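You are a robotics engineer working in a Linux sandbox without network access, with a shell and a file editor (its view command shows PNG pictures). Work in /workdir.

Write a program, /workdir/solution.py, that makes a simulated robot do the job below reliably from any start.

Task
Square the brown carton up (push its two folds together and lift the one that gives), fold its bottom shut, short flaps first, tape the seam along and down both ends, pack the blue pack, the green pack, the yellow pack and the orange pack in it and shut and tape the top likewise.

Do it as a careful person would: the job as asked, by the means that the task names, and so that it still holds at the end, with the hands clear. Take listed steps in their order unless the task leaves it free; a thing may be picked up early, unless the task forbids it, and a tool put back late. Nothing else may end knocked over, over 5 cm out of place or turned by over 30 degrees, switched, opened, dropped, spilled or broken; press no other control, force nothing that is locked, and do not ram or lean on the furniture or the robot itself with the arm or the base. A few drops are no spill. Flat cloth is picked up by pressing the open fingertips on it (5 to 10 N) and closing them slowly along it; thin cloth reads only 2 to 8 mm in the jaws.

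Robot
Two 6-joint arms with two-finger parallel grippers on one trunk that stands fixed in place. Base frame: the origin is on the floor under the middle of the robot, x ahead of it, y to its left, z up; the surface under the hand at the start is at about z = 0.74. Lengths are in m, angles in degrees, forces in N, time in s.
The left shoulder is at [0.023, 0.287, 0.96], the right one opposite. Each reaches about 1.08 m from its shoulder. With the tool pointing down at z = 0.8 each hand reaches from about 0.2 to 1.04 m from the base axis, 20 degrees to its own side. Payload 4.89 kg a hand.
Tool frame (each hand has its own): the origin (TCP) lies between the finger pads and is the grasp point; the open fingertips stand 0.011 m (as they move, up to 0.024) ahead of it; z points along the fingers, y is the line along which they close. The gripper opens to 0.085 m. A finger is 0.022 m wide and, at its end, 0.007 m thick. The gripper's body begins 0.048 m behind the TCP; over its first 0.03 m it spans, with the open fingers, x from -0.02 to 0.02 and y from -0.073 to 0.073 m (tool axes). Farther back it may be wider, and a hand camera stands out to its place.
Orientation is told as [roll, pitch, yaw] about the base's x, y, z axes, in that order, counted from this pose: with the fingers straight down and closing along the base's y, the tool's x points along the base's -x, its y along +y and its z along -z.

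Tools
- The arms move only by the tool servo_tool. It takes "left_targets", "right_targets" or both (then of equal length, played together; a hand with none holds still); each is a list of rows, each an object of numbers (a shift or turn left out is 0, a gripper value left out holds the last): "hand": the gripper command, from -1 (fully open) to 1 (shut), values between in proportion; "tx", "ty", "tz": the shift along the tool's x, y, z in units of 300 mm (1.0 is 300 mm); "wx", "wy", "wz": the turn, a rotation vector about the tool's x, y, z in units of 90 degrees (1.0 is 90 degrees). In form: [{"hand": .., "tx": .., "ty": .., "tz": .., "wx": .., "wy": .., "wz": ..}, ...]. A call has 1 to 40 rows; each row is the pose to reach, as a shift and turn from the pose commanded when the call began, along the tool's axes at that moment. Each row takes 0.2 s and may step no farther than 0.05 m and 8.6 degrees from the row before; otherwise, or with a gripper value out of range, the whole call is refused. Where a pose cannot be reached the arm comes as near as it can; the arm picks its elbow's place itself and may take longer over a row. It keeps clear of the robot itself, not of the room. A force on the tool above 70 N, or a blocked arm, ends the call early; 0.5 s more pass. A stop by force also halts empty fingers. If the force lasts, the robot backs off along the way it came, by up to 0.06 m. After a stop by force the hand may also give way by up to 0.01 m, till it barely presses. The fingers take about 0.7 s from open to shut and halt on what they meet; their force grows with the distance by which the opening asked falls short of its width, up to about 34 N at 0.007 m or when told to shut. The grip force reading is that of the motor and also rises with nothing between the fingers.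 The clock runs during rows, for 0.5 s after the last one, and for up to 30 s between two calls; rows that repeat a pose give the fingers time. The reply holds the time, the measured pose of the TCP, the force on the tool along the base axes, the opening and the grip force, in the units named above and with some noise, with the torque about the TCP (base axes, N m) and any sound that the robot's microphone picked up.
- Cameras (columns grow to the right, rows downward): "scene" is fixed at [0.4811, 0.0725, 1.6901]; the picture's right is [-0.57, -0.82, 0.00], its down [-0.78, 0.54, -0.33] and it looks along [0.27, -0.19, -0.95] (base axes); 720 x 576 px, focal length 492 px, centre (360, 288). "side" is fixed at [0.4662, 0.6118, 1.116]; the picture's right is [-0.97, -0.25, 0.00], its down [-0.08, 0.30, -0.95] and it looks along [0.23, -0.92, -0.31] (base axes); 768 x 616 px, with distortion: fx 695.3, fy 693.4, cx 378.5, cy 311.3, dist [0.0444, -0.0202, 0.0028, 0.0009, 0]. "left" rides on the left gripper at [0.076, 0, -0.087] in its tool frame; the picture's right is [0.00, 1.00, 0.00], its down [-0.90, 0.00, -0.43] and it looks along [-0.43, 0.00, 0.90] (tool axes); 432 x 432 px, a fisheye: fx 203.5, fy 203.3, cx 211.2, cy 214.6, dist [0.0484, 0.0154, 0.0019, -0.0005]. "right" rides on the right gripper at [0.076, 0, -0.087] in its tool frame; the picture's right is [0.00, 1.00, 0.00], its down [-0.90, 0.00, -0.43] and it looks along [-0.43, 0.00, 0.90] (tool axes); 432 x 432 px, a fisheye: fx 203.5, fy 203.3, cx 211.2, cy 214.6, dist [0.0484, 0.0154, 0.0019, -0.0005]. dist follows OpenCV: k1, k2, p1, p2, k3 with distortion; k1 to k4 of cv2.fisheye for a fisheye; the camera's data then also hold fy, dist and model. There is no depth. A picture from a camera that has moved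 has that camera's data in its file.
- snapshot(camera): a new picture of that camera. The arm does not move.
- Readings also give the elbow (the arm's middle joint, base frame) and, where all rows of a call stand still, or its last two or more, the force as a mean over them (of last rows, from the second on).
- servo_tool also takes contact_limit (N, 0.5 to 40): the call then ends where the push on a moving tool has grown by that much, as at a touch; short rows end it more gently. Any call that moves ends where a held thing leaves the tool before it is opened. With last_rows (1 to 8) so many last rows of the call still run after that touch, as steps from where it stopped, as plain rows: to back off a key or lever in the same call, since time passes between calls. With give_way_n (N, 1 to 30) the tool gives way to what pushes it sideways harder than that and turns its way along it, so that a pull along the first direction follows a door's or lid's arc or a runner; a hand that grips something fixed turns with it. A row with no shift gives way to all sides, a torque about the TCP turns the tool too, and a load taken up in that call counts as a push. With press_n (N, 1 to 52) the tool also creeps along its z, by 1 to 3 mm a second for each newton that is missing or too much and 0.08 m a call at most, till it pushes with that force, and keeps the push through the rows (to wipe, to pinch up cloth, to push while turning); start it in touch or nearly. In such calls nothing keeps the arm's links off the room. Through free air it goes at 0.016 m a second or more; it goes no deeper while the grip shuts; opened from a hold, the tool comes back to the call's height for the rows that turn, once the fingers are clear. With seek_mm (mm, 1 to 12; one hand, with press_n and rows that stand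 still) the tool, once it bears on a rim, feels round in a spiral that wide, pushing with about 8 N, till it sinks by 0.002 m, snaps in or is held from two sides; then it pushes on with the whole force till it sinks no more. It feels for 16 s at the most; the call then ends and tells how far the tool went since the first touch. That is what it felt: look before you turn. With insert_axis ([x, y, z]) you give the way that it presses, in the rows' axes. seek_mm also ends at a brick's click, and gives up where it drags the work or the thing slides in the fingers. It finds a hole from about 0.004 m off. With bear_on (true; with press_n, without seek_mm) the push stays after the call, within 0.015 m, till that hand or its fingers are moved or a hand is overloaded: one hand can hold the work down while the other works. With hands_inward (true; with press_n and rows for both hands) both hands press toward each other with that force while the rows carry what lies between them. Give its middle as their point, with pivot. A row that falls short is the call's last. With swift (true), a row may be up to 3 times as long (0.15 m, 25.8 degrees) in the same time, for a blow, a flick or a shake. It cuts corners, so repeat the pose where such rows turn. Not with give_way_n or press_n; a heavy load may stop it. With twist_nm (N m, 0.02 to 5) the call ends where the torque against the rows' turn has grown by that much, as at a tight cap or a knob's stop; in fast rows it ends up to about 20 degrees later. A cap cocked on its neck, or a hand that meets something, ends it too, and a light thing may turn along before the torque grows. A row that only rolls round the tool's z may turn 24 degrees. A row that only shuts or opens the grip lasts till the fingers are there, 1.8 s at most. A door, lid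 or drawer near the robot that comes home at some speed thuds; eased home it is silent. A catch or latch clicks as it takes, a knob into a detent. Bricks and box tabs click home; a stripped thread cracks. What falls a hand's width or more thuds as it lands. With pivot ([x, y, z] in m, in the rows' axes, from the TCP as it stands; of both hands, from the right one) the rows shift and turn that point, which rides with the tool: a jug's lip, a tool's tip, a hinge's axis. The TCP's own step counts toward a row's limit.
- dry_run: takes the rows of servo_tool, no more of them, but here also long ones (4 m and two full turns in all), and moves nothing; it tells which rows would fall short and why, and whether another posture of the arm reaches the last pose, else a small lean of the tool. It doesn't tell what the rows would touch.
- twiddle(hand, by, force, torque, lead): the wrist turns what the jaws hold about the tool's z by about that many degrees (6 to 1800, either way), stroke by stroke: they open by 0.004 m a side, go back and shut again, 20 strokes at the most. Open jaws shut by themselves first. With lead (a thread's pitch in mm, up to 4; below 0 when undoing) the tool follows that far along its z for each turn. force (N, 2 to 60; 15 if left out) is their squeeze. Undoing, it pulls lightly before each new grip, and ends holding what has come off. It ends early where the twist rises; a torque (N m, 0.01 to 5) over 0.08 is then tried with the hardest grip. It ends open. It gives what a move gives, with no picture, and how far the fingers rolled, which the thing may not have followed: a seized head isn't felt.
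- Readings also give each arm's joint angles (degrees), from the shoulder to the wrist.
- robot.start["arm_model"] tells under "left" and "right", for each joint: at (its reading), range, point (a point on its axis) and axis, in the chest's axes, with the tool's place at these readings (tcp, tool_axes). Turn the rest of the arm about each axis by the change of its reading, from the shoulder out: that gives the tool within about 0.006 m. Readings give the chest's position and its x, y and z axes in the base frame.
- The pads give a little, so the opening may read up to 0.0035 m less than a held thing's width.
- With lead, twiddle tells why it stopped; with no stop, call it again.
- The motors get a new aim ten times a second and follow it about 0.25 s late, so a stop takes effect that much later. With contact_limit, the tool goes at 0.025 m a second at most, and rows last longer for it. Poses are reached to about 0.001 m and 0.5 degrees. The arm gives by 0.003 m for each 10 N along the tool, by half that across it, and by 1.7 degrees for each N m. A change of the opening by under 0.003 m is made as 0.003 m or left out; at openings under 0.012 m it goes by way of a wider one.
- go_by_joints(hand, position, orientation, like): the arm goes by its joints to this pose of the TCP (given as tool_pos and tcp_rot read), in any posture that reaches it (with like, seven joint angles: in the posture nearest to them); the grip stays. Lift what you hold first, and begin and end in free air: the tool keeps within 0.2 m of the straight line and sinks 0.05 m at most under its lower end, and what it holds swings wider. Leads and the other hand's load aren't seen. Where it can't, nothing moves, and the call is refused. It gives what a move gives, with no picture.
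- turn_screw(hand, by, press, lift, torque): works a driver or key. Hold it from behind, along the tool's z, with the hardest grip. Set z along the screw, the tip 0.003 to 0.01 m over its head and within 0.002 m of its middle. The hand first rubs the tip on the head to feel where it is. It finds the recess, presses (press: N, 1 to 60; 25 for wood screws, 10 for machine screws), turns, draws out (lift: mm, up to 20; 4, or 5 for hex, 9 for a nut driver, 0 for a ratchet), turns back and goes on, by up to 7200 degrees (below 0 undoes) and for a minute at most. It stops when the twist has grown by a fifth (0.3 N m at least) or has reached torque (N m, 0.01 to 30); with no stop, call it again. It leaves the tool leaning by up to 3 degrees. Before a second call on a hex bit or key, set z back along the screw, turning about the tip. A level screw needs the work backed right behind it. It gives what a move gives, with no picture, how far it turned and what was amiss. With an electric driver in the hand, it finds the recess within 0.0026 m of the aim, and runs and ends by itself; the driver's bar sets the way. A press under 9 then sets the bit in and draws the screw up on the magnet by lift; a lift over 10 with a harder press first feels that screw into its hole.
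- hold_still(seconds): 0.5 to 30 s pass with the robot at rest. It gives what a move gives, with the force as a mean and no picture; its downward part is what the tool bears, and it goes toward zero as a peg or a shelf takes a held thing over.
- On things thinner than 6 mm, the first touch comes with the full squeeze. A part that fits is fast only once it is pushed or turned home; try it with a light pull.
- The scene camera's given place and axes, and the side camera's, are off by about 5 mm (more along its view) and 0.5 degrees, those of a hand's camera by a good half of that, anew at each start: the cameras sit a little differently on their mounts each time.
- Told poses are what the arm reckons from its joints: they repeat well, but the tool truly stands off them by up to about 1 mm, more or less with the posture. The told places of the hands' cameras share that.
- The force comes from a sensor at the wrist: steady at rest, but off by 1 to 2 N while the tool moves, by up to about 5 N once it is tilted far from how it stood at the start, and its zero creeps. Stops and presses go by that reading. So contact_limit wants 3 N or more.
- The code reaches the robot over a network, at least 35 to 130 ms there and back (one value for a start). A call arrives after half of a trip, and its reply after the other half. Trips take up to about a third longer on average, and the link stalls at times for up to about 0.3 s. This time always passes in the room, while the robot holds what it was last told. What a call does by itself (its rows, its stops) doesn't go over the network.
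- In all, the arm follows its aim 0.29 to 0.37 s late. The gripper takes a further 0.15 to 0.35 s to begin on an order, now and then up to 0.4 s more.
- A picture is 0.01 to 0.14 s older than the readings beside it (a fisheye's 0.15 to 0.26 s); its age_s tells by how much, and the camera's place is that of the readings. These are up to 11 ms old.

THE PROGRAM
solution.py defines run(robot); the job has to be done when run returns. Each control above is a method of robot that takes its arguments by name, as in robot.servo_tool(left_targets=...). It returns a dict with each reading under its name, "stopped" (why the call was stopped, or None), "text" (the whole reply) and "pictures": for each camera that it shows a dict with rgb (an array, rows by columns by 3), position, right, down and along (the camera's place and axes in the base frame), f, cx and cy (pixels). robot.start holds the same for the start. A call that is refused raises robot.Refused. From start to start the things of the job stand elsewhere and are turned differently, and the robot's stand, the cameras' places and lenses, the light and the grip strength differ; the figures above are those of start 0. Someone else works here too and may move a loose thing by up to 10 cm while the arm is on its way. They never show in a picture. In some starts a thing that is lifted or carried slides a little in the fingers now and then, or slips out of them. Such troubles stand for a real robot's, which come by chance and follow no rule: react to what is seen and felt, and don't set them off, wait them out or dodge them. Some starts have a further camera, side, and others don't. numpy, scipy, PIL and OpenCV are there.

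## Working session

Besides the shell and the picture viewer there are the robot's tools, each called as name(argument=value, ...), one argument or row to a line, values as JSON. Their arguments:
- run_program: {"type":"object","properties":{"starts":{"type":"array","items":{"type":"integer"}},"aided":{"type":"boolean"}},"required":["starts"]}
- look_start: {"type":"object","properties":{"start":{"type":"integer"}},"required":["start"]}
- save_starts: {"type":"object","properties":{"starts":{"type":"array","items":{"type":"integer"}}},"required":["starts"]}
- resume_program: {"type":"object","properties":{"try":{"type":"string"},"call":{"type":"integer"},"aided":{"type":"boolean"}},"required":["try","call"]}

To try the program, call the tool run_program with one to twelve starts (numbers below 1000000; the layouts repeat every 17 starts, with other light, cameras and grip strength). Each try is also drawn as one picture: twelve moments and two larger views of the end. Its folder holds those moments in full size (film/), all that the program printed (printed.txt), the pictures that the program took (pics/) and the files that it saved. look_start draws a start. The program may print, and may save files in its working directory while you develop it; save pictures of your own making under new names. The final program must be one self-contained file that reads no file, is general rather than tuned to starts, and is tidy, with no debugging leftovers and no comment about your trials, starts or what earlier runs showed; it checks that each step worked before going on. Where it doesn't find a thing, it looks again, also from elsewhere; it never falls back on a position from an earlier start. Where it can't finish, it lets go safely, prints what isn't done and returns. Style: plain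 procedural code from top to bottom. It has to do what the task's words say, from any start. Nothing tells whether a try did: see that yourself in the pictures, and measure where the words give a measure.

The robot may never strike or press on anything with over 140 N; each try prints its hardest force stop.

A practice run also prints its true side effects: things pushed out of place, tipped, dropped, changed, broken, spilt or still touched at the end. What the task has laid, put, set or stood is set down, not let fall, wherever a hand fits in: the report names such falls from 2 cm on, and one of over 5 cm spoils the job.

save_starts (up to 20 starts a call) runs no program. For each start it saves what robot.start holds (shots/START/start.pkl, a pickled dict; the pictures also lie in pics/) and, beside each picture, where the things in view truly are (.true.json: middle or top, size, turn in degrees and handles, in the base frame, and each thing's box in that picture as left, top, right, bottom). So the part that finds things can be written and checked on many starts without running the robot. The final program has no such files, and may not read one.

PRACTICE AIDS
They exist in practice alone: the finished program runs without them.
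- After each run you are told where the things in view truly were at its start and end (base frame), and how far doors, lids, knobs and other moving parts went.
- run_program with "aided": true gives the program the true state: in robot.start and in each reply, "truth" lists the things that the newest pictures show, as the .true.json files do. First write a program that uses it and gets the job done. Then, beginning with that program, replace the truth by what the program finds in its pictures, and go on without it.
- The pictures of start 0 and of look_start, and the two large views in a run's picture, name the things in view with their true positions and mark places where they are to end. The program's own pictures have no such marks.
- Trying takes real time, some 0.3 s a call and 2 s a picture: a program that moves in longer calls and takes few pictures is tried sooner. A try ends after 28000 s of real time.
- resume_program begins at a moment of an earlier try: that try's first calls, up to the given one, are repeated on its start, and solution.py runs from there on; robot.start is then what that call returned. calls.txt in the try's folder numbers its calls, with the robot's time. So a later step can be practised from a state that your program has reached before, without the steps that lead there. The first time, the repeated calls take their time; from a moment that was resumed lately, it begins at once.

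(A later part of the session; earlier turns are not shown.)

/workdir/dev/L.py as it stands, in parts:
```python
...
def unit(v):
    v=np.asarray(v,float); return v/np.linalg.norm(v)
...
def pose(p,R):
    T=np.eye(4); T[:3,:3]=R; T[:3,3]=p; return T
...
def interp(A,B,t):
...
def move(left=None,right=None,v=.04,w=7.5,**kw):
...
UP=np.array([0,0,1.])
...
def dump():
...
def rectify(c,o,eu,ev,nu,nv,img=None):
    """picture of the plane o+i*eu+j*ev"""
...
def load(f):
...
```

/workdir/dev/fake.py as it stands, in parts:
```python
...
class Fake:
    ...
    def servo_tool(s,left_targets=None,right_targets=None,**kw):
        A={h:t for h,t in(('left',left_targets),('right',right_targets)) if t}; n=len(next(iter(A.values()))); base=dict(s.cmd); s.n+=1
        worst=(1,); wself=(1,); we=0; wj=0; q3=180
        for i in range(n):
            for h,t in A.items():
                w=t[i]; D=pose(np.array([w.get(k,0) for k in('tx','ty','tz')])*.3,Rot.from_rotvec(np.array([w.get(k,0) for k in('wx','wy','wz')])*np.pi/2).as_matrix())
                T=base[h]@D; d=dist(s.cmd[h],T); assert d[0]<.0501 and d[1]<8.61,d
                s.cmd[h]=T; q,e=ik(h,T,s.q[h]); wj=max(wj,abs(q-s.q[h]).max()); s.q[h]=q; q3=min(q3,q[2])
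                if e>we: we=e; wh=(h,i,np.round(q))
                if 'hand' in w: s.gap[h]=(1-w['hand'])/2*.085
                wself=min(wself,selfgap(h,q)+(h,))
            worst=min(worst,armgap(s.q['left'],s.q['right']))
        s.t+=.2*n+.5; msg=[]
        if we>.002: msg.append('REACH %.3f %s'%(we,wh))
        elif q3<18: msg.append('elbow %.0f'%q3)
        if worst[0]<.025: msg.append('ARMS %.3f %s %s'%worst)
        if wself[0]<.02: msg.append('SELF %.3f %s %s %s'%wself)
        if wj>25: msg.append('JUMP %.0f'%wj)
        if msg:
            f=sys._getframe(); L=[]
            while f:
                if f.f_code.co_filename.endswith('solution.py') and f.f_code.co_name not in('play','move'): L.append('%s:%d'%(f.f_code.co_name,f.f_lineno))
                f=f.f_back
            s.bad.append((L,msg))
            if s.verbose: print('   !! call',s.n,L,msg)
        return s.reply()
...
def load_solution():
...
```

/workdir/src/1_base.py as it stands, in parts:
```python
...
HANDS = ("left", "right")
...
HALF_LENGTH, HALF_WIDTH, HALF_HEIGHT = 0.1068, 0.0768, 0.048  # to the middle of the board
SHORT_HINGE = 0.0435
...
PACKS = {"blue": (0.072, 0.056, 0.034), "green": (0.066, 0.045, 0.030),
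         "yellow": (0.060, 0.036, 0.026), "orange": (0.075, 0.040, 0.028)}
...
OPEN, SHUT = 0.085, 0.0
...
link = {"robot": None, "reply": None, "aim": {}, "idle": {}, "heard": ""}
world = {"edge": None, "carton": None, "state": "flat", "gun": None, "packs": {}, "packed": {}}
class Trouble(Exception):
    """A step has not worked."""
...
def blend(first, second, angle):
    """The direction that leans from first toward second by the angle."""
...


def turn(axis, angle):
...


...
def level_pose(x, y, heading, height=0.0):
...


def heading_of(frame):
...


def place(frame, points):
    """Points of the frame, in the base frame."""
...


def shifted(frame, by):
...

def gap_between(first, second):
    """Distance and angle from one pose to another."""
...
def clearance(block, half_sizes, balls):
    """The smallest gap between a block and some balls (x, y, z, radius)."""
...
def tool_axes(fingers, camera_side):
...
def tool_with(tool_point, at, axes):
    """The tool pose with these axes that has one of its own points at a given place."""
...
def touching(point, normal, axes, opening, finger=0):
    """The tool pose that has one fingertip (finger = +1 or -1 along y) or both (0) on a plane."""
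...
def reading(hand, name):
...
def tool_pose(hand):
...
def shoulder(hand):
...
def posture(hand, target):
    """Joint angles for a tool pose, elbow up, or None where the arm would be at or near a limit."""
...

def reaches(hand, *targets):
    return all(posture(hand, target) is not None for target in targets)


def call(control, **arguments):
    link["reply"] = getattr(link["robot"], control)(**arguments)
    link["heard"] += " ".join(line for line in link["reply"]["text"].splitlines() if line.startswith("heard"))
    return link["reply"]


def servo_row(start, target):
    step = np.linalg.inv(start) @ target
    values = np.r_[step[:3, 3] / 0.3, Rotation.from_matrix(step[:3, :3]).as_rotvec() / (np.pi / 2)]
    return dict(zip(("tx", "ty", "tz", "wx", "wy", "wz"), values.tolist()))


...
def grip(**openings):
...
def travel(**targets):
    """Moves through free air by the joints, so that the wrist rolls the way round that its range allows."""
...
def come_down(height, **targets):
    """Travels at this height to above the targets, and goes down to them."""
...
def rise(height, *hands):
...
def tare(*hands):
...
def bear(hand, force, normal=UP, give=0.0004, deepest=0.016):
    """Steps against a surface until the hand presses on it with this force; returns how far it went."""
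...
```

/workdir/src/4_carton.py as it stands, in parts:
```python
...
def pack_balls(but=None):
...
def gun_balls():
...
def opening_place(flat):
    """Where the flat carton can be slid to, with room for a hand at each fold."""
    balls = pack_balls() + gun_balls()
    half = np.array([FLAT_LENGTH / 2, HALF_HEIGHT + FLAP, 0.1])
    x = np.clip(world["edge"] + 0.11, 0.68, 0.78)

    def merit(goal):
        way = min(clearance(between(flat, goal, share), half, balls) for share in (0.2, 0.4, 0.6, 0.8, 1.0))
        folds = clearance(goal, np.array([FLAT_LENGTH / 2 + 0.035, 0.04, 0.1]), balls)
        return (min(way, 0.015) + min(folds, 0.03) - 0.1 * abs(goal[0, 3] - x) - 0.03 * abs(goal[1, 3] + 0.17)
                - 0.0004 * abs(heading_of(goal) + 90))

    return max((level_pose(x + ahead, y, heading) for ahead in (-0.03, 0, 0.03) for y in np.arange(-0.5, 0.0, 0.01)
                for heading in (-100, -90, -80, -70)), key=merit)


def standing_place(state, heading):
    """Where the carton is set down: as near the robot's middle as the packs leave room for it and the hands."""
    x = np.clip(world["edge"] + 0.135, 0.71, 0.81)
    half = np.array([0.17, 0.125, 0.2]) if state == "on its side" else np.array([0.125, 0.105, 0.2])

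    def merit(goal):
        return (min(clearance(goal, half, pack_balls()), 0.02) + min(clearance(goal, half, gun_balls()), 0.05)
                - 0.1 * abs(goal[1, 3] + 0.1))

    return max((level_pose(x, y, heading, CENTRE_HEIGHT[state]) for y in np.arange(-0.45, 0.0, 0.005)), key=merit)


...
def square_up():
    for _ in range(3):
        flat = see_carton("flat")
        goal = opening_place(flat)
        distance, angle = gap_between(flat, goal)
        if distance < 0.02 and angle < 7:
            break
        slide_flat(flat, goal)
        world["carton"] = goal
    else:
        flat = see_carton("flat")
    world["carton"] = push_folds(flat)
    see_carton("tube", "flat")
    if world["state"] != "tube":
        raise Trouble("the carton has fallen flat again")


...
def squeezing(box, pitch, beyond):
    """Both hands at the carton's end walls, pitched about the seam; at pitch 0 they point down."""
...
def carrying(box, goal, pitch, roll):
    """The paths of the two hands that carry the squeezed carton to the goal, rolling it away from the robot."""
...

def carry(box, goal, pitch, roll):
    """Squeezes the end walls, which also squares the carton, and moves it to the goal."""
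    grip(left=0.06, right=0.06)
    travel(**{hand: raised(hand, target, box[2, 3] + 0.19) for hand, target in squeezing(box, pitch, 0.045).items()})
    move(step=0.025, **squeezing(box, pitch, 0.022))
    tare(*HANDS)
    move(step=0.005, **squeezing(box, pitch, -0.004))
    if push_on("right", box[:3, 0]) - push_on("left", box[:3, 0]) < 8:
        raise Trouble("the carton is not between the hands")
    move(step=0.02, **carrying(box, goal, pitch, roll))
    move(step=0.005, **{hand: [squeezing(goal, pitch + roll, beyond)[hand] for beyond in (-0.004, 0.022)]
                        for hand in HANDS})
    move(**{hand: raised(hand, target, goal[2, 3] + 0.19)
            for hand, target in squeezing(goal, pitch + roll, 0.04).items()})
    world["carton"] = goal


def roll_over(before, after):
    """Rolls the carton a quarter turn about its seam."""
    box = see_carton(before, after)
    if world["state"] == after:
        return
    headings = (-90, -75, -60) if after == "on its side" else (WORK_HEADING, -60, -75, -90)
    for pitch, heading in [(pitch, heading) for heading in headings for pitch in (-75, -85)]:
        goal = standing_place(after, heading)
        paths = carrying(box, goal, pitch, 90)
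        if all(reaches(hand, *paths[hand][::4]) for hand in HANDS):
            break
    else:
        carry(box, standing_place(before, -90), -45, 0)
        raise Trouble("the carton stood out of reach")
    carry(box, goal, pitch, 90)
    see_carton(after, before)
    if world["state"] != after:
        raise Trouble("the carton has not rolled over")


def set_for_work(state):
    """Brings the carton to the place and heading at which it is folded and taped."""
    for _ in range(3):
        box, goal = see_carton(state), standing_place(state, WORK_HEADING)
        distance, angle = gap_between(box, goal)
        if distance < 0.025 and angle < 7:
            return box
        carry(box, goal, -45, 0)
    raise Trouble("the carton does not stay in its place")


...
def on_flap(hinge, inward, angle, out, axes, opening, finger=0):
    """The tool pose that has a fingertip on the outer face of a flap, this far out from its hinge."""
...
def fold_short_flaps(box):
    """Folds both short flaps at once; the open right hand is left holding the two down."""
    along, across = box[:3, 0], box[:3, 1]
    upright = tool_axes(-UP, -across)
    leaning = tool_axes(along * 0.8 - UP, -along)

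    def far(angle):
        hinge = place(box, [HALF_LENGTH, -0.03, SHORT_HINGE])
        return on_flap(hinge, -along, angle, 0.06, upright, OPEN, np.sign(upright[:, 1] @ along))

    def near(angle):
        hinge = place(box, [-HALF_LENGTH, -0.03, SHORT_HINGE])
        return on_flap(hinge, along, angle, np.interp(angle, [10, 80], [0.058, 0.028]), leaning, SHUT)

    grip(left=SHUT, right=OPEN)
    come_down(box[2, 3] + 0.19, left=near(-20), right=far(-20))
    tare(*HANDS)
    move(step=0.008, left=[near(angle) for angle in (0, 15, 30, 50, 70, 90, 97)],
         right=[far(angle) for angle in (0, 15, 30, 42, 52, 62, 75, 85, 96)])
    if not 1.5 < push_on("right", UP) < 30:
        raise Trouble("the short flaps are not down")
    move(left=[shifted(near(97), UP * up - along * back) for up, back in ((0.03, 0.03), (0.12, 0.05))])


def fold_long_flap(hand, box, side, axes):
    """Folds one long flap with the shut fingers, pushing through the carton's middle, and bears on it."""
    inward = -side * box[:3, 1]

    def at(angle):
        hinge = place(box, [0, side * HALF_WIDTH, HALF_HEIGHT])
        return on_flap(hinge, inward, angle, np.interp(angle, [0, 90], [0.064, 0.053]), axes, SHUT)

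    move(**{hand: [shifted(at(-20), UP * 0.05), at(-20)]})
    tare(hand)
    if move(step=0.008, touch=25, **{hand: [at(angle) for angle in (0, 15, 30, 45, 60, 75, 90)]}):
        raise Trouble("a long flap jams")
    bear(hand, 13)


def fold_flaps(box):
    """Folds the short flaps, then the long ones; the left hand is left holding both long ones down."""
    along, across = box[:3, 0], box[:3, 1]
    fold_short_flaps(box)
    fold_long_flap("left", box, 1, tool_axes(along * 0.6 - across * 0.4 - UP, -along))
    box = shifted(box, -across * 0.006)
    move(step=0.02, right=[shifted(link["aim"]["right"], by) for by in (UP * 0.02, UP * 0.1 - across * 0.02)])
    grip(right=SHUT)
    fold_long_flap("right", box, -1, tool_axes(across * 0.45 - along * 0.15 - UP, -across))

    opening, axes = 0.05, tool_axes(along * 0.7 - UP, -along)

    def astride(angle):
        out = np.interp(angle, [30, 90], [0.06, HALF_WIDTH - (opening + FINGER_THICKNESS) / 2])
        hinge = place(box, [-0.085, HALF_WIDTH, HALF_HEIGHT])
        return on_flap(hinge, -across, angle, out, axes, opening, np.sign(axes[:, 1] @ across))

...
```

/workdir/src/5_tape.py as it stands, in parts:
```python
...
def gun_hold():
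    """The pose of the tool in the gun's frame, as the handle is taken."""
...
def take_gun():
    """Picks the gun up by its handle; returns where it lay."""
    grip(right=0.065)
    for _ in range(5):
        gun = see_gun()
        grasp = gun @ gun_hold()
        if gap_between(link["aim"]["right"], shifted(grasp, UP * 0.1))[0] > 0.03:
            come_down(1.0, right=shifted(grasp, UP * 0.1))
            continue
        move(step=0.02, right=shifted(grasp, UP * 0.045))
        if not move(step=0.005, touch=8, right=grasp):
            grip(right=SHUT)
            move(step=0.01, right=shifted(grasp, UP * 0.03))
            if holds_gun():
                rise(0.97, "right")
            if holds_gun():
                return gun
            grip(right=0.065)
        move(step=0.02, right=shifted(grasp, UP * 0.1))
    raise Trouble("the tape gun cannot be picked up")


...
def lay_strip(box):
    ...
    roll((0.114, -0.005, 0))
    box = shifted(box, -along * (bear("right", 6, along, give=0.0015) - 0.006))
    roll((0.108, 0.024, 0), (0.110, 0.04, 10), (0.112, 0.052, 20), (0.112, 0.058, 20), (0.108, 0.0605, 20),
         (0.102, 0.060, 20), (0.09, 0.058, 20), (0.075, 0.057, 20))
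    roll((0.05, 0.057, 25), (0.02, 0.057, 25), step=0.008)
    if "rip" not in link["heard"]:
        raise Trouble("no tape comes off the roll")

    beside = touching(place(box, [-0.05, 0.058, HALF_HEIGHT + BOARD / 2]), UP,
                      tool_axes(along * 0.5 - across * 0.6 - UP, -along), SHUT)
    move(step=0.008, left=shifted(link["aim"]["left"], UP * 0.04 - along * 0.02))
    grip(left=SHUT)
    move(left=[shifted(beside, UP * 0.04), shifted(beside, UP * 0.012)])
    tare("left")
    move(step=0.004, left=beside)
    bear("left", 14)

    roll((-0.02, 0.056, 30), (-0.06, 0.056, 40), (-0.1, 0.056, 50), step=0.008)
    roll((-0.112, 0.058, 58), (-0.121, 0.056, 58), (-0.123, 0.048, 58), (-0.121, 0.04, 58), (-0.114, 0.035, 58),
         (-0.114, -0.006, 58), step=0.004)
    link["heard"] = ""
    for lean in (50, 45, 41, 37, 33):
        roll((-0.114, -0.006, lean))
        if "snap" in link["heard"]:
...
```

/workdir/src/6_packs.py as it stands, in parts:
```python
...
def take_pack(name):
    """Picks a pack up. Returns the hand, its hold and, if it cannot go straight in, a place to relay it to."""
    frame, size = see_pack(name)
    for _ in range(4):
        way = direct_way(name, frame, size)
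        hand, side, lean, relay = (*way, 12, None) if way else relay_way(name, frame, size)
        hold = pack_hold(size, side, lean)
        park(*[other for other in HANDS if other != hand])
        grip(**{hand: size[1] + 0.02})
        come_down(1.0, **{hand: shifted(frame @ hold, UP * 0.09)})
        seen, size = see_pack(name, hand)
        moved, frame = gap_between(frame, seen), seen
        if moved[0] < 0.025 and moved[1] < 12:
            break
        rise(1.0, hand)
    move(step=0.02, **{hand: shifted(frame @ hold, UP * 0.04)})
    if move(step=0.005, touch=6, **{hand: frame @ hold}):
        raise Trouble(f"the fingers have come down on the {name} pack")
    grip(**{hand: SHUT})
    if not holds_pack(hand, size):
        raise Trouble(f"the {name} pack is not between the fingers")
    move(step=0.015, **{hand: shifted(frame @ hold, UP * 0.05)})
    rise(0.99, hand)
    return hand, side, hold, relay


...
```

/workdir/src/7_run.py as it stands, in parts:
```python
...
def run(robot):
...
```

```bash
cd /workdir/src; python3 - <<'E'
s=open('5_tape.py').read()
old=s[s.index('    for _ in range(5):\n        gun = see_gun()'):s.index('        move(step=0.02, right=shifted(grasp, UP * 0.045))')]
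s=s.replace(old,'''    for _ in range(4):
        gun = see_gun()
        grasp = gun @ gun_hold()
        come_down(1.0, right=shifted(grasp, UP * 0.1))
        if gun_has_moved(gun):
            rise(1.0, "right")
            continue
''')
s=s.replace('''        move(step=0.02, right=shifted(grasp, UP * 0.1))
    raise''','''        rise(1.0, "right")
    raise''')
open('5_tape.py','w').write(s)
E
cat > 2_look.py <<'E'
# ---------------------------------------------------------------- cameras

def snapshot(camera):
    return call("snapshot", camera=camera)["pictures"][camera]


def look_at(hand, point, distance, aside=0.0):
    """A picture of a point by the hand's camera, from as nearly above it as the arm reaches."""
    outward = turn(UP, aside) @ unit((point - shoulder(hand)) * [1, 1, 0])
    for lean in range(0, 70, 10):
        target = tool_with(HAND_CAMERA + distance * np.array([-0.1, 0, 1]), point,
                           tool_axes(blend(-UP, outward, lean), -outward))
        if reaches(hand, target):
            break
    if gap_between(link["aim"][hand], target) > (0.03, 0):
        travel(**{hand: target})
    return snapshot(hand)


E
cat > ../dev/aid.py <<'E'
# ---------------------------------------------------------------- DEV: truth in place of vision
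import pickle, sys
np.set_printoptions(precision=4, suppress=True, linewidth=170)
DEV = {"n": 0, "log": [], "truth": {}, "fake": None, "seen": {}}
_call, _snapshot = call, snapshot
def where():
    f = sys._getframe(2); out = []
    while f:
        if f.f_code.co_name not in ("move", "call", "run", "<module>", "<dictcomp>") and f.f_code.co_filename == where.__code__.co_filename: out.append("%s:%d" % (f.f_code.co_name, f.f_lineno))
        f = f.f_back
    return " ".join(out[:3])
def call(control, **a):
    r = _call(control, **a); DEV["n"] += 1
    if DEV["fake"] is None:
        odd = [l[:150] for l in r["text"].split("\n") if l.startswith("heard") or "out of reach" in l]
        if control != "snapshot":
            print("%d t%.0f %s |" % (DEV["n"], r["time"], where()), *["%s %s F%s g%.4f" % (h[0], r[h + "_tool_pos"], r[h + "_wrist_force"], r[h + "_finger_gap"]) for h in HANDS], (r["stopped"] or "")[:90], *odd)
    return r
def snapshot(camera):
    p = _snapshot(camera); t = link["reply"].get("truth") or []
    if isinstance(t, dict): t = t.get("things", t)
    DEV["truth"] = {x["name"]: x for x in t}; DEV["seen"].update(DEV["truth"])
    if DEV["fake"] is None:
        DEV["log"].append(dict(n=DEV["n"], cam=camera, where=where(), truth=DEV["truth"], world=pickle.loads(pickle.dumps(world)), tool={h: tool_pose(h) for h in HANDS}, gap={h: float(reading(h, "finger_gap")) for h in HANDS}))
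        pickle.dump(DEV["log"], open("log.pkl", "wb"))
    return p
def true_carton(T, state):
    if state == "flat":
        if "brown carton" in T: t = T["brown carton"]; return level_pose(*t["centre"][:2], t["yaw"]) @ pose([.075, 0, 0], np.eye(3))
        t = T["brown carton inside"]; return level_pose(*t["top"][:2], t["yaw"]) @ pose([.075, .042, 0], np.eye(3))
    A = []; B = []
    for e, s in (("bottom", -1), ("top", 1)):
        for n, p in (("front", [0, s * .048, -.0768]), ("back", [0, s * .048, .0768]), ("left", [-.1068, s * .0435, 0]), ("right", [.1068, s * .0435, 0])):
            t = T.get(f"brown carton {n} {e} flap")
            if t: A.append(p); B.append(t["pivot"])
    for n, p in (("", [0, 0, -.0768]), (" back wall", [0, 0, .0768]), (" left wall", [-.1068, 0, 0]), (" right wall", [.1068, 0, 0])):
        t = T.get("brown carton" + n)
        if t: A.append(p); B.append(t["centre"])
    A = np.array(A); B = np.array(B); R = Rotation.align_vectors(B - B.mean(0), A - A.mean(0))[0].as_matrix()
    c = B.mean(0) - R @ A.mean(0)
    F = level_pose(c[0], c[1], heading_of(R), c[2] - BENCH)
    return F
def flap_text(T):
    return {n.replace("brown carton ", "").replace(" flap", "").replace(" bottom", "B").replace(" top", "T"): t["now"] for n, t in T.items() if "now" in t and abs(t["now"]) > .9 and n[-9:] not in ("back wall", "left wall")}
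def true_thing(T, name, height):
    t = T[name]; return level_pose(*t["centre"][:2], t["yaw"], height)
def say(tag, F, *more):
    if DEV["fake"] is None: print("   >>", tag, F[:3, 3], "%.1f" % heading_of(F), *more)
E
cat > ../dev/aid2.py <<'E'
def survey():
    if DEV["fake"] is not None: world.update(DEV["fake"]); return
    snapshot("scene"); T = DEV["seen"]
    world["carton"] = true_carton(T, "flat")
    look_at("right", np.array([world["carton"][0, 3] + .03, world["carton"][1, 3] - .3, BENCH]), .4)
    world["gun"] = true_thing(T, "red tape gun", GUN_HEIGHT)
    world["packs"] = {n: (true_thing(T, n + " pack", s[2] / 2), s) for n, s in PACKS.items()}
    world["edge"] = EDGES[int(np.argmin([np.linalg.norm(world["packs"]["blue"][0][:2, 3] - b) for b in BLUES]))]
    say("gun", world["gun"], world["edge"])
def see_carton(state, *others):
    F = world["carton"]
    look_at("right", F[:3, 3], .38); world["state"] = state
    if DEV["fake"] is None:
        T = dict(DEV["truth"]); snapshot("scene"); T.update(DEV["truth"])
        G = true_carton(T, state); say("carton " + state, G, "err", (G - F)[:3, 3], "%.1f" % (heading_of(G) - heading_of(F)), flap_text(T)); F = G
        if state != "flat": F[2, 3] = BENCH + CENTRE_HEIGHT[state]
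    world["carton"] = F
    return F
def see_gun():
    look_at("right", world["gun"][:3, 3], .3)
    if DEV["fake"] is None: world["gun"] = true_thing(DEV["truth"], "red tape gun", GUN_HEIGHT); say("gun", world["gun"])
    return world["gun"]
def gun_has_moved(gun):
    snapshot("right")
    return DEV["fake"] is None and ("red tape gun" not in DEV["truth"] or gap_between(gun, true_thing(DEV["truth"], "red tape gun", GUN_HEIGHT))[0] > .01)
def see_gun_hold():
    snapshot("right"); hold = gun_hold()
    if DEV["fake"] is None:
        t = DEV["truth"].get("red tape gun")
        if t:
            d = place(hold, place(np.linalg.inv(tool_pose("right")), t["centre"])); print("   >> gun centre in nominal gun frame", d, t["yaw"], t["tilt"])
            hold = shifted(hold, -d * [1, 0, 0])
    return hold
def check_tape(box):
    if DEV["fake"] is None: print("   >>", [t for n, t in DEV["seen"].items() if not n.startswith("brown") and "pack" not in n and "gun" not in n])
def see_pack(name, hand=None):
    snapshot(hand or "scene")
    if DEV["fake"] is None and name + " pack" in DEV["truth"]:
        t = DEV["truth"][name + " pack"]; F = true_thing(DEV["truth"], name + " pack", PACKS[name][2] / 2); say(name, F, (F - world["packs"][name][0])[:3, 3], t["tilt"])
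        world["packs"][name] = F, PACKS[name]
    return world["packs"][name]
def see_pack_hold(name, hand, hold):
    snapshot(hand)
    if DEV["fake"] is None and name + " pack" in DEV["truth"]:
        t = DEV["truth"][name + " pack"]; print("   >> pack in hand", place(hold, place(np.linalg.inv(tool_pose(hand)), t["centre"])), t["tilt"])
    return hold
def lies_in_carton(name):
    F = world["packs"][name][0]
    if clearance(world["carton"], np.array([.1, .07, .1]), [*F[:3, 3], 0]) > 0: return False
    snapshot("scene")
    if DEV["fake"] is None:
        t = DEV["truth"].get(name + " pack"); print("   >> packed", t and (place(np.linalg.inv(world["carton"]), t["centre"]), t["yaw"], t["tilt"]))
    world["packed"][name] = PACKS[name][2]
    return True
E
cd /workdir; python3 - <<'E'
# bench front edge per layout from the start pictures (wood vs grey floor), for the aided stubs
import sys; sys.path.insert(0,'dev')
from L import *
import glob
E=[];B=[];LAY=[]
for i in range(17):
    T={}
    for f in glob.glob(f'shots/{i}/pics/*.true.json'):
        for t in json.load(open(f))['things']: T[t['name']]=t
    prof=0
    for cam in('left','right','scene'):
        c=load(f'shots/{i}/pics/000_{cam}.png'); im=rectify(c,[.4,.1,.74],[0,-.005,0],[.002,0,0],170,200).astype(float)
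        wood=((im[...,0]-im[...,2])/(im.sum(2)+10)>.11); grey=(~wood)&(im.sum(2)>120)
        prof=prof+(wood.sum(1)-grey.sum(1))
    k=np.argmin(np.cumsum(prof)); E.append(round(.4+.002*k,3)); B.append(T['blue pack']['centre'][:2])
print(E)
open('dev/aid2.py','a').write('EDGES = %s\nBLUES = %s\n'%([float(e) for e in E],B))
E
df -h /workdir | tail -1
```

```text
[np.float64(0.544), np.float64(0.638), np.float64(0.55), np.float64(0.59), np.float64(0.64), np.float64(0.592), np.float64(0.602), np.float64(0.686), np.float64(0.556), np.float64(0.502), np.float64(0.694), np.float64(0.544), np.float64(0.544), np.float64(0.552), np.float64(0.652), np.float64(0.596), np.float64(0.608)]
/dev/vda        252G  1.7G   80G   3% /
```

```bash
cd /workdir; sed -i 's/^EDGES = .*/EDGES = [0.544, 0.638, 0.56, 0.61, 0.64, 0.592, 0.602, 0.70, 0.556, 0.51, 0.70, 0.55, 0.55, 0.552, 0.58, 0.596, 0.608]/' dev/aid2.py
cat > dev/ba.sh <<'E'
#!/bin/bash
# aided build; extra files may override run
cd /workdir; cat src/1_base.py src/2_look.py src/4_carton.py src/5_tape.py src/6_packs.py src/7_run.py dev/aid.py dev/aid2.py "$@" > solution.py; python3 -m py_compile solution.py
E
chmod +x dev/ba.sh
cat > dev/fake2.py <<'E'
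"""kinematic dry run of the aided build on the 17 layouts"""
import glob, json, traceback
from fake import *
import fake
def layout(m,i):
    T={}
    for f in glob.glob(f'/workdir/shots/{i}/pics/*.true.json'):
        for t in json.load(open(f))['things']: T[t['name']]=t
    W={'edge':m.EDGES[i],'carton':m.true_carton(T,'flat'),'packs':{n:(m.true_thing(T,n+' pack',s[2]/2),s) for n,s in m.PACKS.items()}}
    G={3:(.838,-.416,31),1:(.86,-.56,0),2:(.79,-.47,20),5:(.82,-.55,10),7:(.93,-.57,10),8:(.79,-.5,10),9:(.74,-.53,10),12:(.78,-.62,10),13:(.78,-.47,10)}
    W['gun']=m.true_thing(T,'red tape gun',.029) if 'red tape gun' in T else m.level_pose(*G[i],.029)
    return W
def one(i,verbose=True):
    m=load_solution(); st=pickle.load(open(f'/workdir/shots/{i}/start.pkl','rb')); f=Fake(st,verbose=False)
    m.DEV['fake']=layout(m,i)
    def push_on(h,d):
        n=sys._getframe(1).f_code.co_name
        return -10 if n=='carry' and h=='left' else 10
    m.push_on=push_on; m.bear=lambda *a,**k:.006 if k else 0; m.holds_gun=lambda:True; m.holds_pack=lambda *a:True
    r0=f.reply; f.reply=lambda text='':r0('heard rip snap')
    notes=[]
    def spy(name,fmt):
        g=getattr(m,name)
        def w(*a):
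            r=g(*a); notes.append(fmt(a,r)); return r
        setattr(m,name,w)
    P=lambda F:'(%.2f %.2f %.0f)'%(F[0,3],F[1,3],m.heading_of(F))
    spy('slide_flat',lambda a,r:'slide'+P(a[1])); spy('carry',lambda a,r:'c%d/%d'%(a[2],a[3])+P(a[1]))
    spy('take_pack',lambda a,r:a[0][0]+r[0][0].upper()+('' if r[3] is None else '>'+P(r[3])))
    try: m.run(f)
    except Exception as e: notes.append('FAIL %r %s'%(e,[(t.name,t.lineno) for t in traceback.extract_tb(e.__traceback__)[1:]]))
    print(i,'t=%d n=%d'%(f.t,f.n),' '.join(notes))
    seen=set()
    for L,msg in f.bad:
        k=tuple(L[:2])
        if k not in seen and not msg[0].startswith('elbow'): print('     ',L[:3],msg)
        seen.add(k)
if __name__=='__main__':
    for i in (map(int,sys.argv[1:]) if sys.argv[1:] else range(17)): one(i)
E
sed -i "s/not in('play','move')/not in('play','move','call','travel','come_down','roll')/" dev/fake.py
dev/ba.sh; cd dev; time python3 fake2.py 3 10
```

```text
3 t=513 n=222 slide(0.69 -0.14 -90) slide(0.69 -0.16 -90) c-85/90(0.74 -0.10 -45) c-75/90(0.74 -0.11 -90) c-85/90(0.74 -0.10 -45) bL gL yL oL>(0.67 0.11 86) oR
      ['carry:498', 'roll_over:519', 'run:860'] ["REACH 0.027 ('right', 8, array([   1.,   79.,    2.,   53.,   72., -137.]))"]
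      ['fold_long_flap:578', 'fold_flaps:587', 'shut_and_tape:712'] ['ARMS 0.020 hand hand']
      ['fold_flaps:589', 'shut_and_tape:712', 'run:860'] ['ARMS 0.021 hand hand']
      ['carry:491', 'roll_over:519', 'run:860'] ['SELF 0.014 fore cam left']
      ['carry:492', 'roll_over:519', 'run:860'] ['SELF 0.012 fore cam left']
      ['carry:494', 'roll_over:519', 'run:860'] ['SELF 0.012 fore cam left']
      ['carry:497', 'roll_over:519', 'run:860'] ['SELF 0.013 fore cam left']
10 t=632 n=236 slide(0.75 -0.38 -80) c-75/90(0.81 -0.30 -75) c-45/0(0.81 -0.33 -45) c-75/90(0.81 -0.34 -75) c-85/90(0.81 -0.32 -60) c-45/0(0.81 -0.33 -45) bR gR yR oR c-45/0(0.81 -0.10 -45)
      ['carry:497', 'set_for_work:532', 'shut_and_tape:712'] ["REACH 0.027 ('right', 12, array([ -23.,   58.,   50.,   87.,   41., -175.]))"]
      ['carry:498', 'set_for_work:532', 'shut_and_tape:712'] ["REACH 0.032 ('right', 8, array([ -24.,   62.,   43.,   83.,   41., -175.]))"]
      ['carry:500', 'set_for_work:532', 'shut_and_tape:712'] ["REACH 0.074 ('right', 6, array([ -29.,   30.,   71.,   74.,   44., -175.]))"]
      ['look_at:336', 'see_carton:921', 'set_for_work:528'] ["REACH 0.036 ('right', 0, array([ -29.,   30.,   72.,   76.,   45., -175.]))"]
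      ['fold_long_flap:576', 'fold_flaps:587', 'shut_and_tape:712'] ["REACH 0.399 ('left', 4, array([25., 93.,  2., 69., 62., -8.]))"]
      ['fold_long_flap:578', 'fold_flaps:587', 'shut_and_tape:712'] ["REACH 0.326 ('left', 18, array([ 30.,  78.,  13., 105.,  64.,  -3.]))"]
      ['fold_flaps:600', 'shut_and_tape:712', 'run:860'] ["REACH 0.381 ('left', 3, array([29., 77., 17., 99., 64., -4.]))"]
      ['grip:250', 'fold_flaps:602', 'shut_and_tape:712'] ["REACH 0.407 ('left', 0, array([29., 81., 17., 94., 63., -5.]))"]
      ['fold_flaps:603', 'shut_and_tape:712', 'run:860'] ["REACH 0.131 ('left', 0, array([30., 88.,  2., 93., 68., -6.]))"]
      ['lay_strip:694', 'shut_and_tape:715', 'run:860'] ["REACH 0.297 ('left', 4, array([26., 76., 17., 91., 55., -8.]))"]
      ['lay_strip:696', 'shut_and_tape:715', 'run:860'] ["REACH 0.115 ('left', 2, array([26., 90.,  2., 84., 55., -8.]))"]
      ['rise:285', 'shut_and_tape:716', 'run:860'] ["REACH 0.264 ('left', 0, array([26., 78., 17., 94., 55., -8.]))"]
      ['carry:491', 'roll_over:519', 'run:860'] ['SELF 0.002 fore cam left']
      ['carry:492', 'roll_over:519', 'run:860'] ['SELF 0.000 fore cam left']
      ['carry:494', 'roll_over:519', 'run:860'] ['SELF 0.001 fore cam left']
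      ['carry:497', 'roll_over:519', 'run:860'] ["REACH 0.321 ('right', 24, array([-18.,  67.,  27.,  66.,  73., 175.]))", 'SELF -0.001 fore cam left']
      ['carry:498', 'roll_over:519', 'run:860'] ["REACH 0.321 ('right', 2, array([-18.,  68.,  29.,  67.,  73., 175.]))"]
      ['carry:500', 'roll_over:519', 'run:860'] ["REACH 0.312 ('right', 0, array([-20.,  67.,  24.,  62.,  74., 175.]))"]
      ['grip:250', 'carry:490', 'roll_over:519'] ["REACH 0.880 ('right', 1, array([  0., 112.,   2., -66., 135.,  37.]))", 'SELF -0.030 fore hand right']
      ['carry:491', 'set_for_work:532', 'run:860'] ["REACH 0.989 ('right', 4, array([ -4., 112.,   2., -66.,  87., -12.]))", 'JUMP 132']
      ['carry:492', 'set_for_work:532', 'run:860'] ["REACH 0.285 ('right', 6, array([-24., 102.,   2., -66.,  33., -88.]))"]
      ['carry:494', 'set_for_work:532', 'run:860'] ["REACH 0.364 ('right', 5, array([-22.,  90.,   2., -66.,  32., -92.]))"]
      ['grip:250', 'take_pack:793', 'pack_one:830'] ["REACH 0.435 ('right', 0, array([-154.,  -19.,    2.,  -66.,   65.,  175.]))"]
      ['take_pack:794', 'pack_one:830', 'run:860'] ["REACH 0.859 ('right', 39, array([-14., 112.,   2., -66.,  84.,  89.]))", 'JUMP 146']
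      ['take_pack:800', 'pack_one:830', 'run:860'] ["REACH 1.006 ('right', 2, array([ 15., 112.,   2., -66., 101.,  20.]))"]
      ['take_pack:801', 'pack_one:830', 'run:860'] ["REACH 1.004 ('right', 0, array([ 15., 112.,   2., -66.,  98.,  19.]))"]
      ['grip:250', 'take_pack:803', 'pack_one:830'] ["REACH 0.985 ('right', 0, array([ 11., 112.,   2., -66.,  75.,  21.]))"]
      ['take_pack:806', 'pack_one:830', 'run:860'] ["REACH 0.980 ('right', 0, array([ 11., 112.,   2., -66.,  71.,  24.]))"]
      ['rise:285', 'take_pack:807', 'pack_one:830'] ["REACH 0.983 ('right', 6, array([ 10., 112.,   2., -66.,  65.,  45.]))"]
      ['set_down:814', 'pack_one:833', 'run:860'] ["REACH 1.006 ('right', 0, array([ 11., 112.,   2., -66.,  66.,  47.]))", 'JUMP 118']
      ['set_down:817', 'pack_one:833', 'run:860'] ["REACH 0.295 ('right', 10, array([  -4.,  112.,    2.,  -66.,   55., -101.]))"]
      ['set_down:820', 'pack_one:833', 'run:860'] ["REACH 0.313 ('right', 9, array([  -3.,  112.,    2.,  -66.,   56., -102.]))"]
      ['grip:250', 'set_down:821', 'pack_one:833'] ["REACH 0.313 ('right', 1, array([  -3.,  112.,    2.,  -66.,   56., -102.]))"]
      ['set_down:822', 'pack_one:833', 'run:860'] ["REACH 0.306 ('right', 0, array([  -3.,  112.,    2.,  -66.,   56., -102.]))"]
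      ['grip:250', 'fold_short_flaps:558', 'fold_flaps:586'] ["REACH 1.056 ('right', 1, array([ 13.,  11., 155., -66.,  57., -55.]))", 'SELF -0.021 upper w3 right', 'JUMP 44']
      ['fold_short_flaps:559', 'fold_flaps:586', 'shut_and_tape:712'] ["REACH 0.991 ('right', 0, array([ -1.,   5., 154., -66.,  37., -25.]))", 'ARMS -0.020 cam w2', 'SELF -0.058 fore cam right', 'JUMP 30']
      ['fold_short_flaps:561', 'fold_flaps:586', 'shut_and_tape:712'] ["REACH 0.090 ('right', 21, array([  42.,   50.,   81.,  -66.,   49., -114.]))", 'ARMS -0.016 w2 w1']
      ['fold_short_flaps:565', 'fold_flaps:586', 'shut_and_tape:712'] ['ARMS -0.015 w2 w1']
      ['fold_flaps:589', 'shut_and_tape:712', 'run:860'] ["REACH 0.070 ('right', 0, array([  41.,   50.,   84.,  -66.,   48., -113.]))", 'ARMS -0.002 upper hand']
      ['fold_long_flap:576', 'fold_flaps:591', 'shut_and_tape:712'] ["REACH 0.140 ('right', 5, array([  23.,   33.,   95.,  -66.,   18., -110.]))"]
      ['fold_long_flap:578', 'fold_flaps:591', 'shut_and_tape:712'] ["REACH 0.205 ('right', 18, array([  35.,   39.,   97.,  -66.,   27., -130.]))"]
      ['rise:285', 'fold_flaps:607', 'shut_and_tape:712'] ["REACH 0.195 ('right', 0, array([  34.,   39.,   97.,  -66.,   26., -129.]))"]
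real	0m44.261s
user	0m44.368s
sys	0m0.080s
```

```bash
cd /workdir/src; python3 - <<'E'
s=open('1_base.py').read()
s=s.replace('''def reaches(hand, *targets):
    return all(posture(hand, target) is not None for target in targets)
''','''def reaches(hand, *targets):
    """Whether the arm can go through these poses, one after the other."""
    before = None
    for target in targets:
        angles = posture(hand, target)
        if angles is None or (before is not None and abs(angles - before).max() > 120):
            return False
        before = angles
    return True


def least_lean(hand, path_for, leans):
    """The first of the leans with which the arm reaches a whole path."""
    return next((lean for lean in leans if reaches(hand, *path_for(lean))), leans[-1])
''')
open('1_base.py','w').write(s)

s=open('4_carton.py').read()
s=s.replace('''    return max((level_pose(x + ahead, y, heading) for ahead in (-0.03, 0, 0.03) for y in np.arange(-0.5, 0.0, 0.01)
                for heading in (-100, -90, -80, -70)), key=merit)
''','''    best = max((level_pose(x + ahead, y, heading) for ahead in (-0.03, 0, 0.03) for y in np.arange(-0.5, 0.0, 0.01)
                for heading in (-100, -90, -80, -70)), key=merit)
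    return None if merit(flat) > merit(best) - 0.006 else best
''')
s=s.replace('''"""Where the flat carton can be slid to, with room for a hand at each fold."""''','''"""Where to slide the flat carton to have room for a hand at each fold; None if it lies well enough."""''')
s=s.replace('''        distance, angle = gap_between(flat, goal)
        if distance < 0.02 and angle < 7:
            break
''','''        if goal is None:
            break
''')
s=s.replace('''    half = np.array([0.17, 0.125, 0.2]) if state == "on its side" else np.array([0.125, 0.105, 0.2])

    def merit(goal):
        return (min(clearance(goal, half, pack_balls()), 0.02) + min(clearance(goal, half, gun_balls()), 0.05)
                - 0.1 * abs(goal[1, 3] + 0.1))
''','''    half = np.array([0.175, 0.125, 0.2] if state == "on its side" else [0.115, 0.085, 0.2])
    room = 0.045 if state == "upright" else 0.015
    wanted = -0.1 if world["packs"] else world["carton"][1, 3]

    def merit(goal):
        return (min(clearance(goal, half, pack_balls()), room) + min(clearance(goal, half, gun_balls()), 0.05)
                - 0.1 * abs(goal[1, 3] - wanted) - 2 * max(0, -0.31 - goal[1, 3]) * (state != "on its side"))
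''')
s=s.replace('''def carry(box, goal, pitch, roll):
    """Squeezes the end walls, which also squares the carton, and moves it to the goal."""
''','''def pitch_for(box, goal, roll):
    """A pitch of the hands with which both arms can carry the carton to the goal, or None."""
    for pitch in (-70, -78, -85) if roll else (-45, -35, -25, -15, -55, -65):
        first, last = squeezing(box, pitch, 0.025), squeezing(goal, pitch + roll, 0.025)
        paths = carrying(box, goal, pitch, roll)
        if all(reaches(hand, first[hand], *paths[hand][::3], last[hand]) for hand in HANDS):
            return pitch
    return None


def carry(box, goal, roll):
    """Squeezes the end walls, which also squares the carton, and moves it to the goal."""
    pitch = pitch_for(box, goal, roll)
    if pitch is None:
        raise Trouble("the carton is out of reach")
''')
i=s.index('    for pitch, heading in [(pitch, heading)'); j=s.index('    see_carton(after, before)')
s=s[:i]+'''    goals = [standing_place(after, heading) for heading in headings]
    goal = next((goal for goal in goals if pitch_for(box, goal, 90) is not None), None)
    if goal is None:
        carry(box, standing_place(before, -75), 0)
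        raise Trouble("the carton stood too far away to be rolled over")
    carry(box, goal, 90)
'''+s[j:]
s=s.replace('carry(box, goal, -45, 0)','carry(box, goal, 0)')

# adaptive leans of the left hand
s=s.replace('''    leaning = tool_axes(along * 0.8 - UP, -along)

''','''
''')
s=s.replace('''    def near(angle):
        hinge = place(box, [-HALF_LENGTH, -0.03, SHORT_HINGE])
        return on_flap(hinge, along, angle, np.interp(angle, [10, 80], [0.058, 0.028]), leaning, SHUT)
''','''    def near(angle):
        hinge, out = place(box, [-HALF_LENGTH, -0.03, SHORT_HINGE]), np.interp(angle, [10, 80], [0.058, 0.028])
        return on_flap(hinge, along, angle, out, tool_axes(along * 0.8 - UP, -along), SHUT)
''')
i=s.index('def fold_long_flap'); j=s.index('    bear(hand, 13)')
s=s[:i]+'''def fold_long_flap(hand, box, side, leans):
    """Folds one long flap with the shut fingers, pushing through the carton's middle, and bears on it."""
    along, inward = box[:3, 0], -side * box[:3, 1]
    hinge = place(box, [0, side * HALF_WIDTH, HALF_HEIGHT])

    def sweep(lean):
        axes = tool_axes(along * lean + inward * 0.42 - UP, -along if hand == "left" else -inward)
        path = [on_flap(hinge, inward, angle, np.interp(angle, [0, 90], [0.064, 0.053]), axes, SHUT)
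                for angle in (-20, 0, 15, 30, 45, 60, 75, 90)]
        return [shifted(path[0], UP * 0.035)] + path

    path = sweep(least_lean(hand, sweep, leans))
    move(**{hand: path[:2]})
    tare(hand)
    if move(step=0.008, touch=25, **{hand: path[2:]}):
        raise Trouble("a long flap jams")
'''+s[j:]
s=s.replace('tool_axes(along * 0.6 - across * 0.4 - UP, -along))','(0.6, 0.8, 1.0, 1.2, 1.4))').replace('tool_axes(across * 0.45 - along * 0.15 - UP, -across))','(-0.15,))')
open('4_carton.py','w').write(s)

s=open('5_tape.py').read()
i=s.index('    beside = touching('); j=s.index('    bear("left", 14)')
s=s[:i]+'''    def beside(lean):
        axes = tool_axes(along * lean - across * 0.6 - UP, -along)
        return [touching(place(box, [-0.05, 0.058, HALF_HEIGHT + above]), UP, axes, SHUT) for above in (0.04, 0.014, 0.002)]

    path = beside(least_lean("left", beside, (0.5, 0.7, 0.9, 1.1)))
    move(step=0.008, left=shifted(link["aim"]["left"], UP * 0.04 - along * 0.02))
    grip(left=SHUT)
    move(left=path[:2])
    tare("left")
    move(step=0.004, left=path[2])
'''+s[j:]
open('5_tape.py','w').write(s)
s=open('../dev/fake2.py').read()
s=s.replace("spy('carry',lambda a,r:'c%d/%d'%(a[2],a[3])+P(a[1]))","spy('carry',lambda a,r:'c%d/%d'%(m.pitch_for(*a),a[2])+P(a[1]))")
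s=s.replace("if k not in seen and not msg[0].startswith('elbow'): print('     ',L[:3],msg)","if k not in seen and not msg[0].startswith('elbow') and not(msg[0][:4] in('ARMS','SELF') and float(msg[0].split()[1])>.008) and shown<4: shown+=1; print('     ',L[:2],msg)").replace("seen=set()","seen=set(); shown=0").replace("k=tuple(L[:2])","k=(L[0].split(':')[0],msg[0][:4])")
open('../dev/fake2.py','w').write(s)
E
cd ..; dev/ba.sh; cd dev; (python3 fake2.py 0 1 2 3 4 5 6 7 8 > /tmp/a.txt &  python3 fake2.py 9 10 11 12 13 14 15 16 > /tmp/b.txt; wait); cat /tmp/a.txt /tmp/b.txt | sed 's/0\.\([0-9]\)/.\1/g'
```

```text
0 t=207 n=86 slide(.68 -.29 -90) c-78/90(.71 -.15 -45) c-45/0(.71 -.20 -75) FAIL Trouble('the carton stood too far away to be rolled over') [('run', 890), ('roll_over', 542)]
1 t=228 n=94 slide(.75 -.26 -90) c-78/90(.77 -.15 -60) c-45/0(.77 -.16 -45) c-45/0(.77 -.14 -75) FAIL Trouble('the carton stood too far away to be rolled over') [('run', 890), ('roll_over', 542)]
2 t=208 n=86 slide(.68 -.20 -90) c-78/90(.71 -.11 -45) c-45/0(.71 -.10 -75) FAIL Trouble('the carton stood too far away to be rolled over') [('run', 890), ('roll_over', 542)]
3 t=509 n=216 c-78/90(.74 -.10 -60) c-45/0(.74 -.10 -45) c-70/90(.74 -.11 -90) c-85/90(.74 -.10 -45) bL gL yL oL>(.67 .11 86) oR
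4 t=627 n=263 slide(.75 -.21 -90) c-85/90(.78 -.10 -60) c-45/0(.78 -.10 -45) c-70/90(.78 -.15 -90) c-78/90(.78 -.11 -60) c-45/0(.78 -.13 -45) bR gL>(.70 .07 -31) gR yL>(.70 -.29 -38) yR oL>(.70 .07 13) oR
      ['set_down:847', 'pack_one:863'] ["REACH .163 ('left', 2, array([40., 77.,  2., 83., 90.,  2.]))"]
5 t=476 n=202 slide(.70 -.22 -90) c-85/90(.73 -.10 -45) c-70/90(.73 -.19 -90) c-85/90(.73 -.13 -45) bL gL yL oR
      ['carry:518', 'roll_over:543'] ['SELF .008 fore cam left']
6 t=211 n=86 slide(.71 -.27 -90) c-85/90(.74 -.12 -45) c-45/0(.74 -.14 -75) FAIL Trouble('the carton stood too far away to be rolled over') [('run', 890), ('roll_over', 542)]
7 t=228 n=94 slide(.78 -.26 -90) c-78/90(.81 -.17 -75) c-45/0(.81 -.13 -45) c-45/0(.81 -.17 -75) FAIL Trouble('the carton stood too far away to be rolled over') [('run', 890), ('roll_over', 542)]
8 t=545 n=208 slide(.68 -.18 -90) c-85/90(.71 -.10 -45) c-70/90(.71 -.14 -90) c-78/90(.71 -.10 -45) bL gL yL oL
      ['carry:518', 'roll_over:543'] ['SELF .007 fore cam left']
      ['carry:519', 'roll_over:543'] ["REACH .087 ('right', 8, array([-13.,  50.,  90., 141.,  17., 175.]))", 'SELF .006 fore cam left']
      ['look_at:348', 'see_carton:951'] ["REACH .765 ('right', 15, array([ -5., 112.,   2., -66.,  80., 148.]))", 'SELF .007 fore hand right', 'JUMP 96']
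      ['grip:262', 'carry:517'] ["REACH .751 ('right', 1, array([  7., 112.,   2., -66., 119.,  64.]))", 'SELF .004 fore hand right']
9 t=204 n=86 slide(.65 -.23 -90) c-78/90(.71 -.14 -45) c-45/0(.71 -.16 -75) FAIL Trouble('the carton stood too far away to be rolled over') [('run', 890), ('roll_over', 542)]
10 t=228 n=94 slide(.75 -.38 -80) c-78/90(.81 -.28 -75) c-25/0(.81 -.30 -45) c-25/0(.81 -.28 -75) FAIL Trouble('the carton stood too far away to be rolled over') [('run', 890), ('roll_over', 542)]
11 t=205 n=86 slide(.68 -.32 -90) c-78/90(.71 -.20 -45) c-35/0(.71 -.23 -75) FAIL Trouble('the carton stood too far away to be rolled over') [('run', 890), ('roll_over', 542)]
12 t=206 n=86 slide(.68 -.35 -90) c-78/90(.71 -.23 -45) c-35/0(.71 -.25 -75) FAIL Trouble('the carton stood too far away to be rolled over') [('run', 890), ('roll_over', 542)]
13 t=541 n=209 slide(.68 -.19 -90) c-85/90(.71 -.10 -45) c-70/90(.71 -.13 -90) c-78/90(.71 -.12 -45) bL gL yL oL
      ['carry:518', 'roll_over:543'] ['SELF .007 fore cam left']
      ['carry:519', 'roll_over:543'] ["REACH .087 ('right', 8, array([-13.,  50.,  90., 141.,  17., 175.]))", 'SELF .006 fore cam left']
      ['look_at:348', 'see_carton:951'] ["REACH .765 ('right', 15, array([ -5., 112.,   2., -66.,  80., 149.]))", 'SELF .008 fore hand right', 'JUMP 95']
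      ['grip:262', 'carry:517'] ["REACH .750 ('right', 1, array([  8., 112.,   2., -66., 119.,  64.]))", 'SELF .005 fore hand right']
14 t=547 n=208 slide(.69 -.17 -90) c-85/90(.71 -.10 -45) c-70/90(.71 -.11 -90) c-78/90(.71 -.10 -45) bL gL yL oL
      ['carry:518', 'roll_over:543'] ['SELF .007 fore cam left']
      ['carry:519', 'roll_over:543'] ["REACH .089 ('right', 8, array([-13.,  50.,  89., 141.,  17., 175.]))", 'SELF .007 fore cam left']
      ['look_at:348', 'see_carton:951'] ["REACH .771 ('right', 15, array([ -3., 112.,   2., -66.,  80., 153.]))", 'SELF .008 fore hand right', 'JUMP 106']
      ['grip:262', 'carry:517'] ["REACH .751 ('right', 1, array([  9., 112.,   2., -66., 118.,  65.]))", 'SELF .005 fore hand right']
15 t=208 n=86 slide(.68 -.30 -90) c-85/90(.73 -.20 -45) c-35/0(.73 -.18 -75) FAIL Trouble('the carton stood too far away to be rolled over') [('run', 890), ('roll_over', 542)]
16 t=522 n=224 slide(.72 -.23 -90) c-78/90(.74 -.10 -60) c-45/0(.74 -.10 -45) c-70/90(.74 -.17 -90) c-85/90(.74 -.15 -45) bR gR yL>(.67 -.33 -12) yR oR
```

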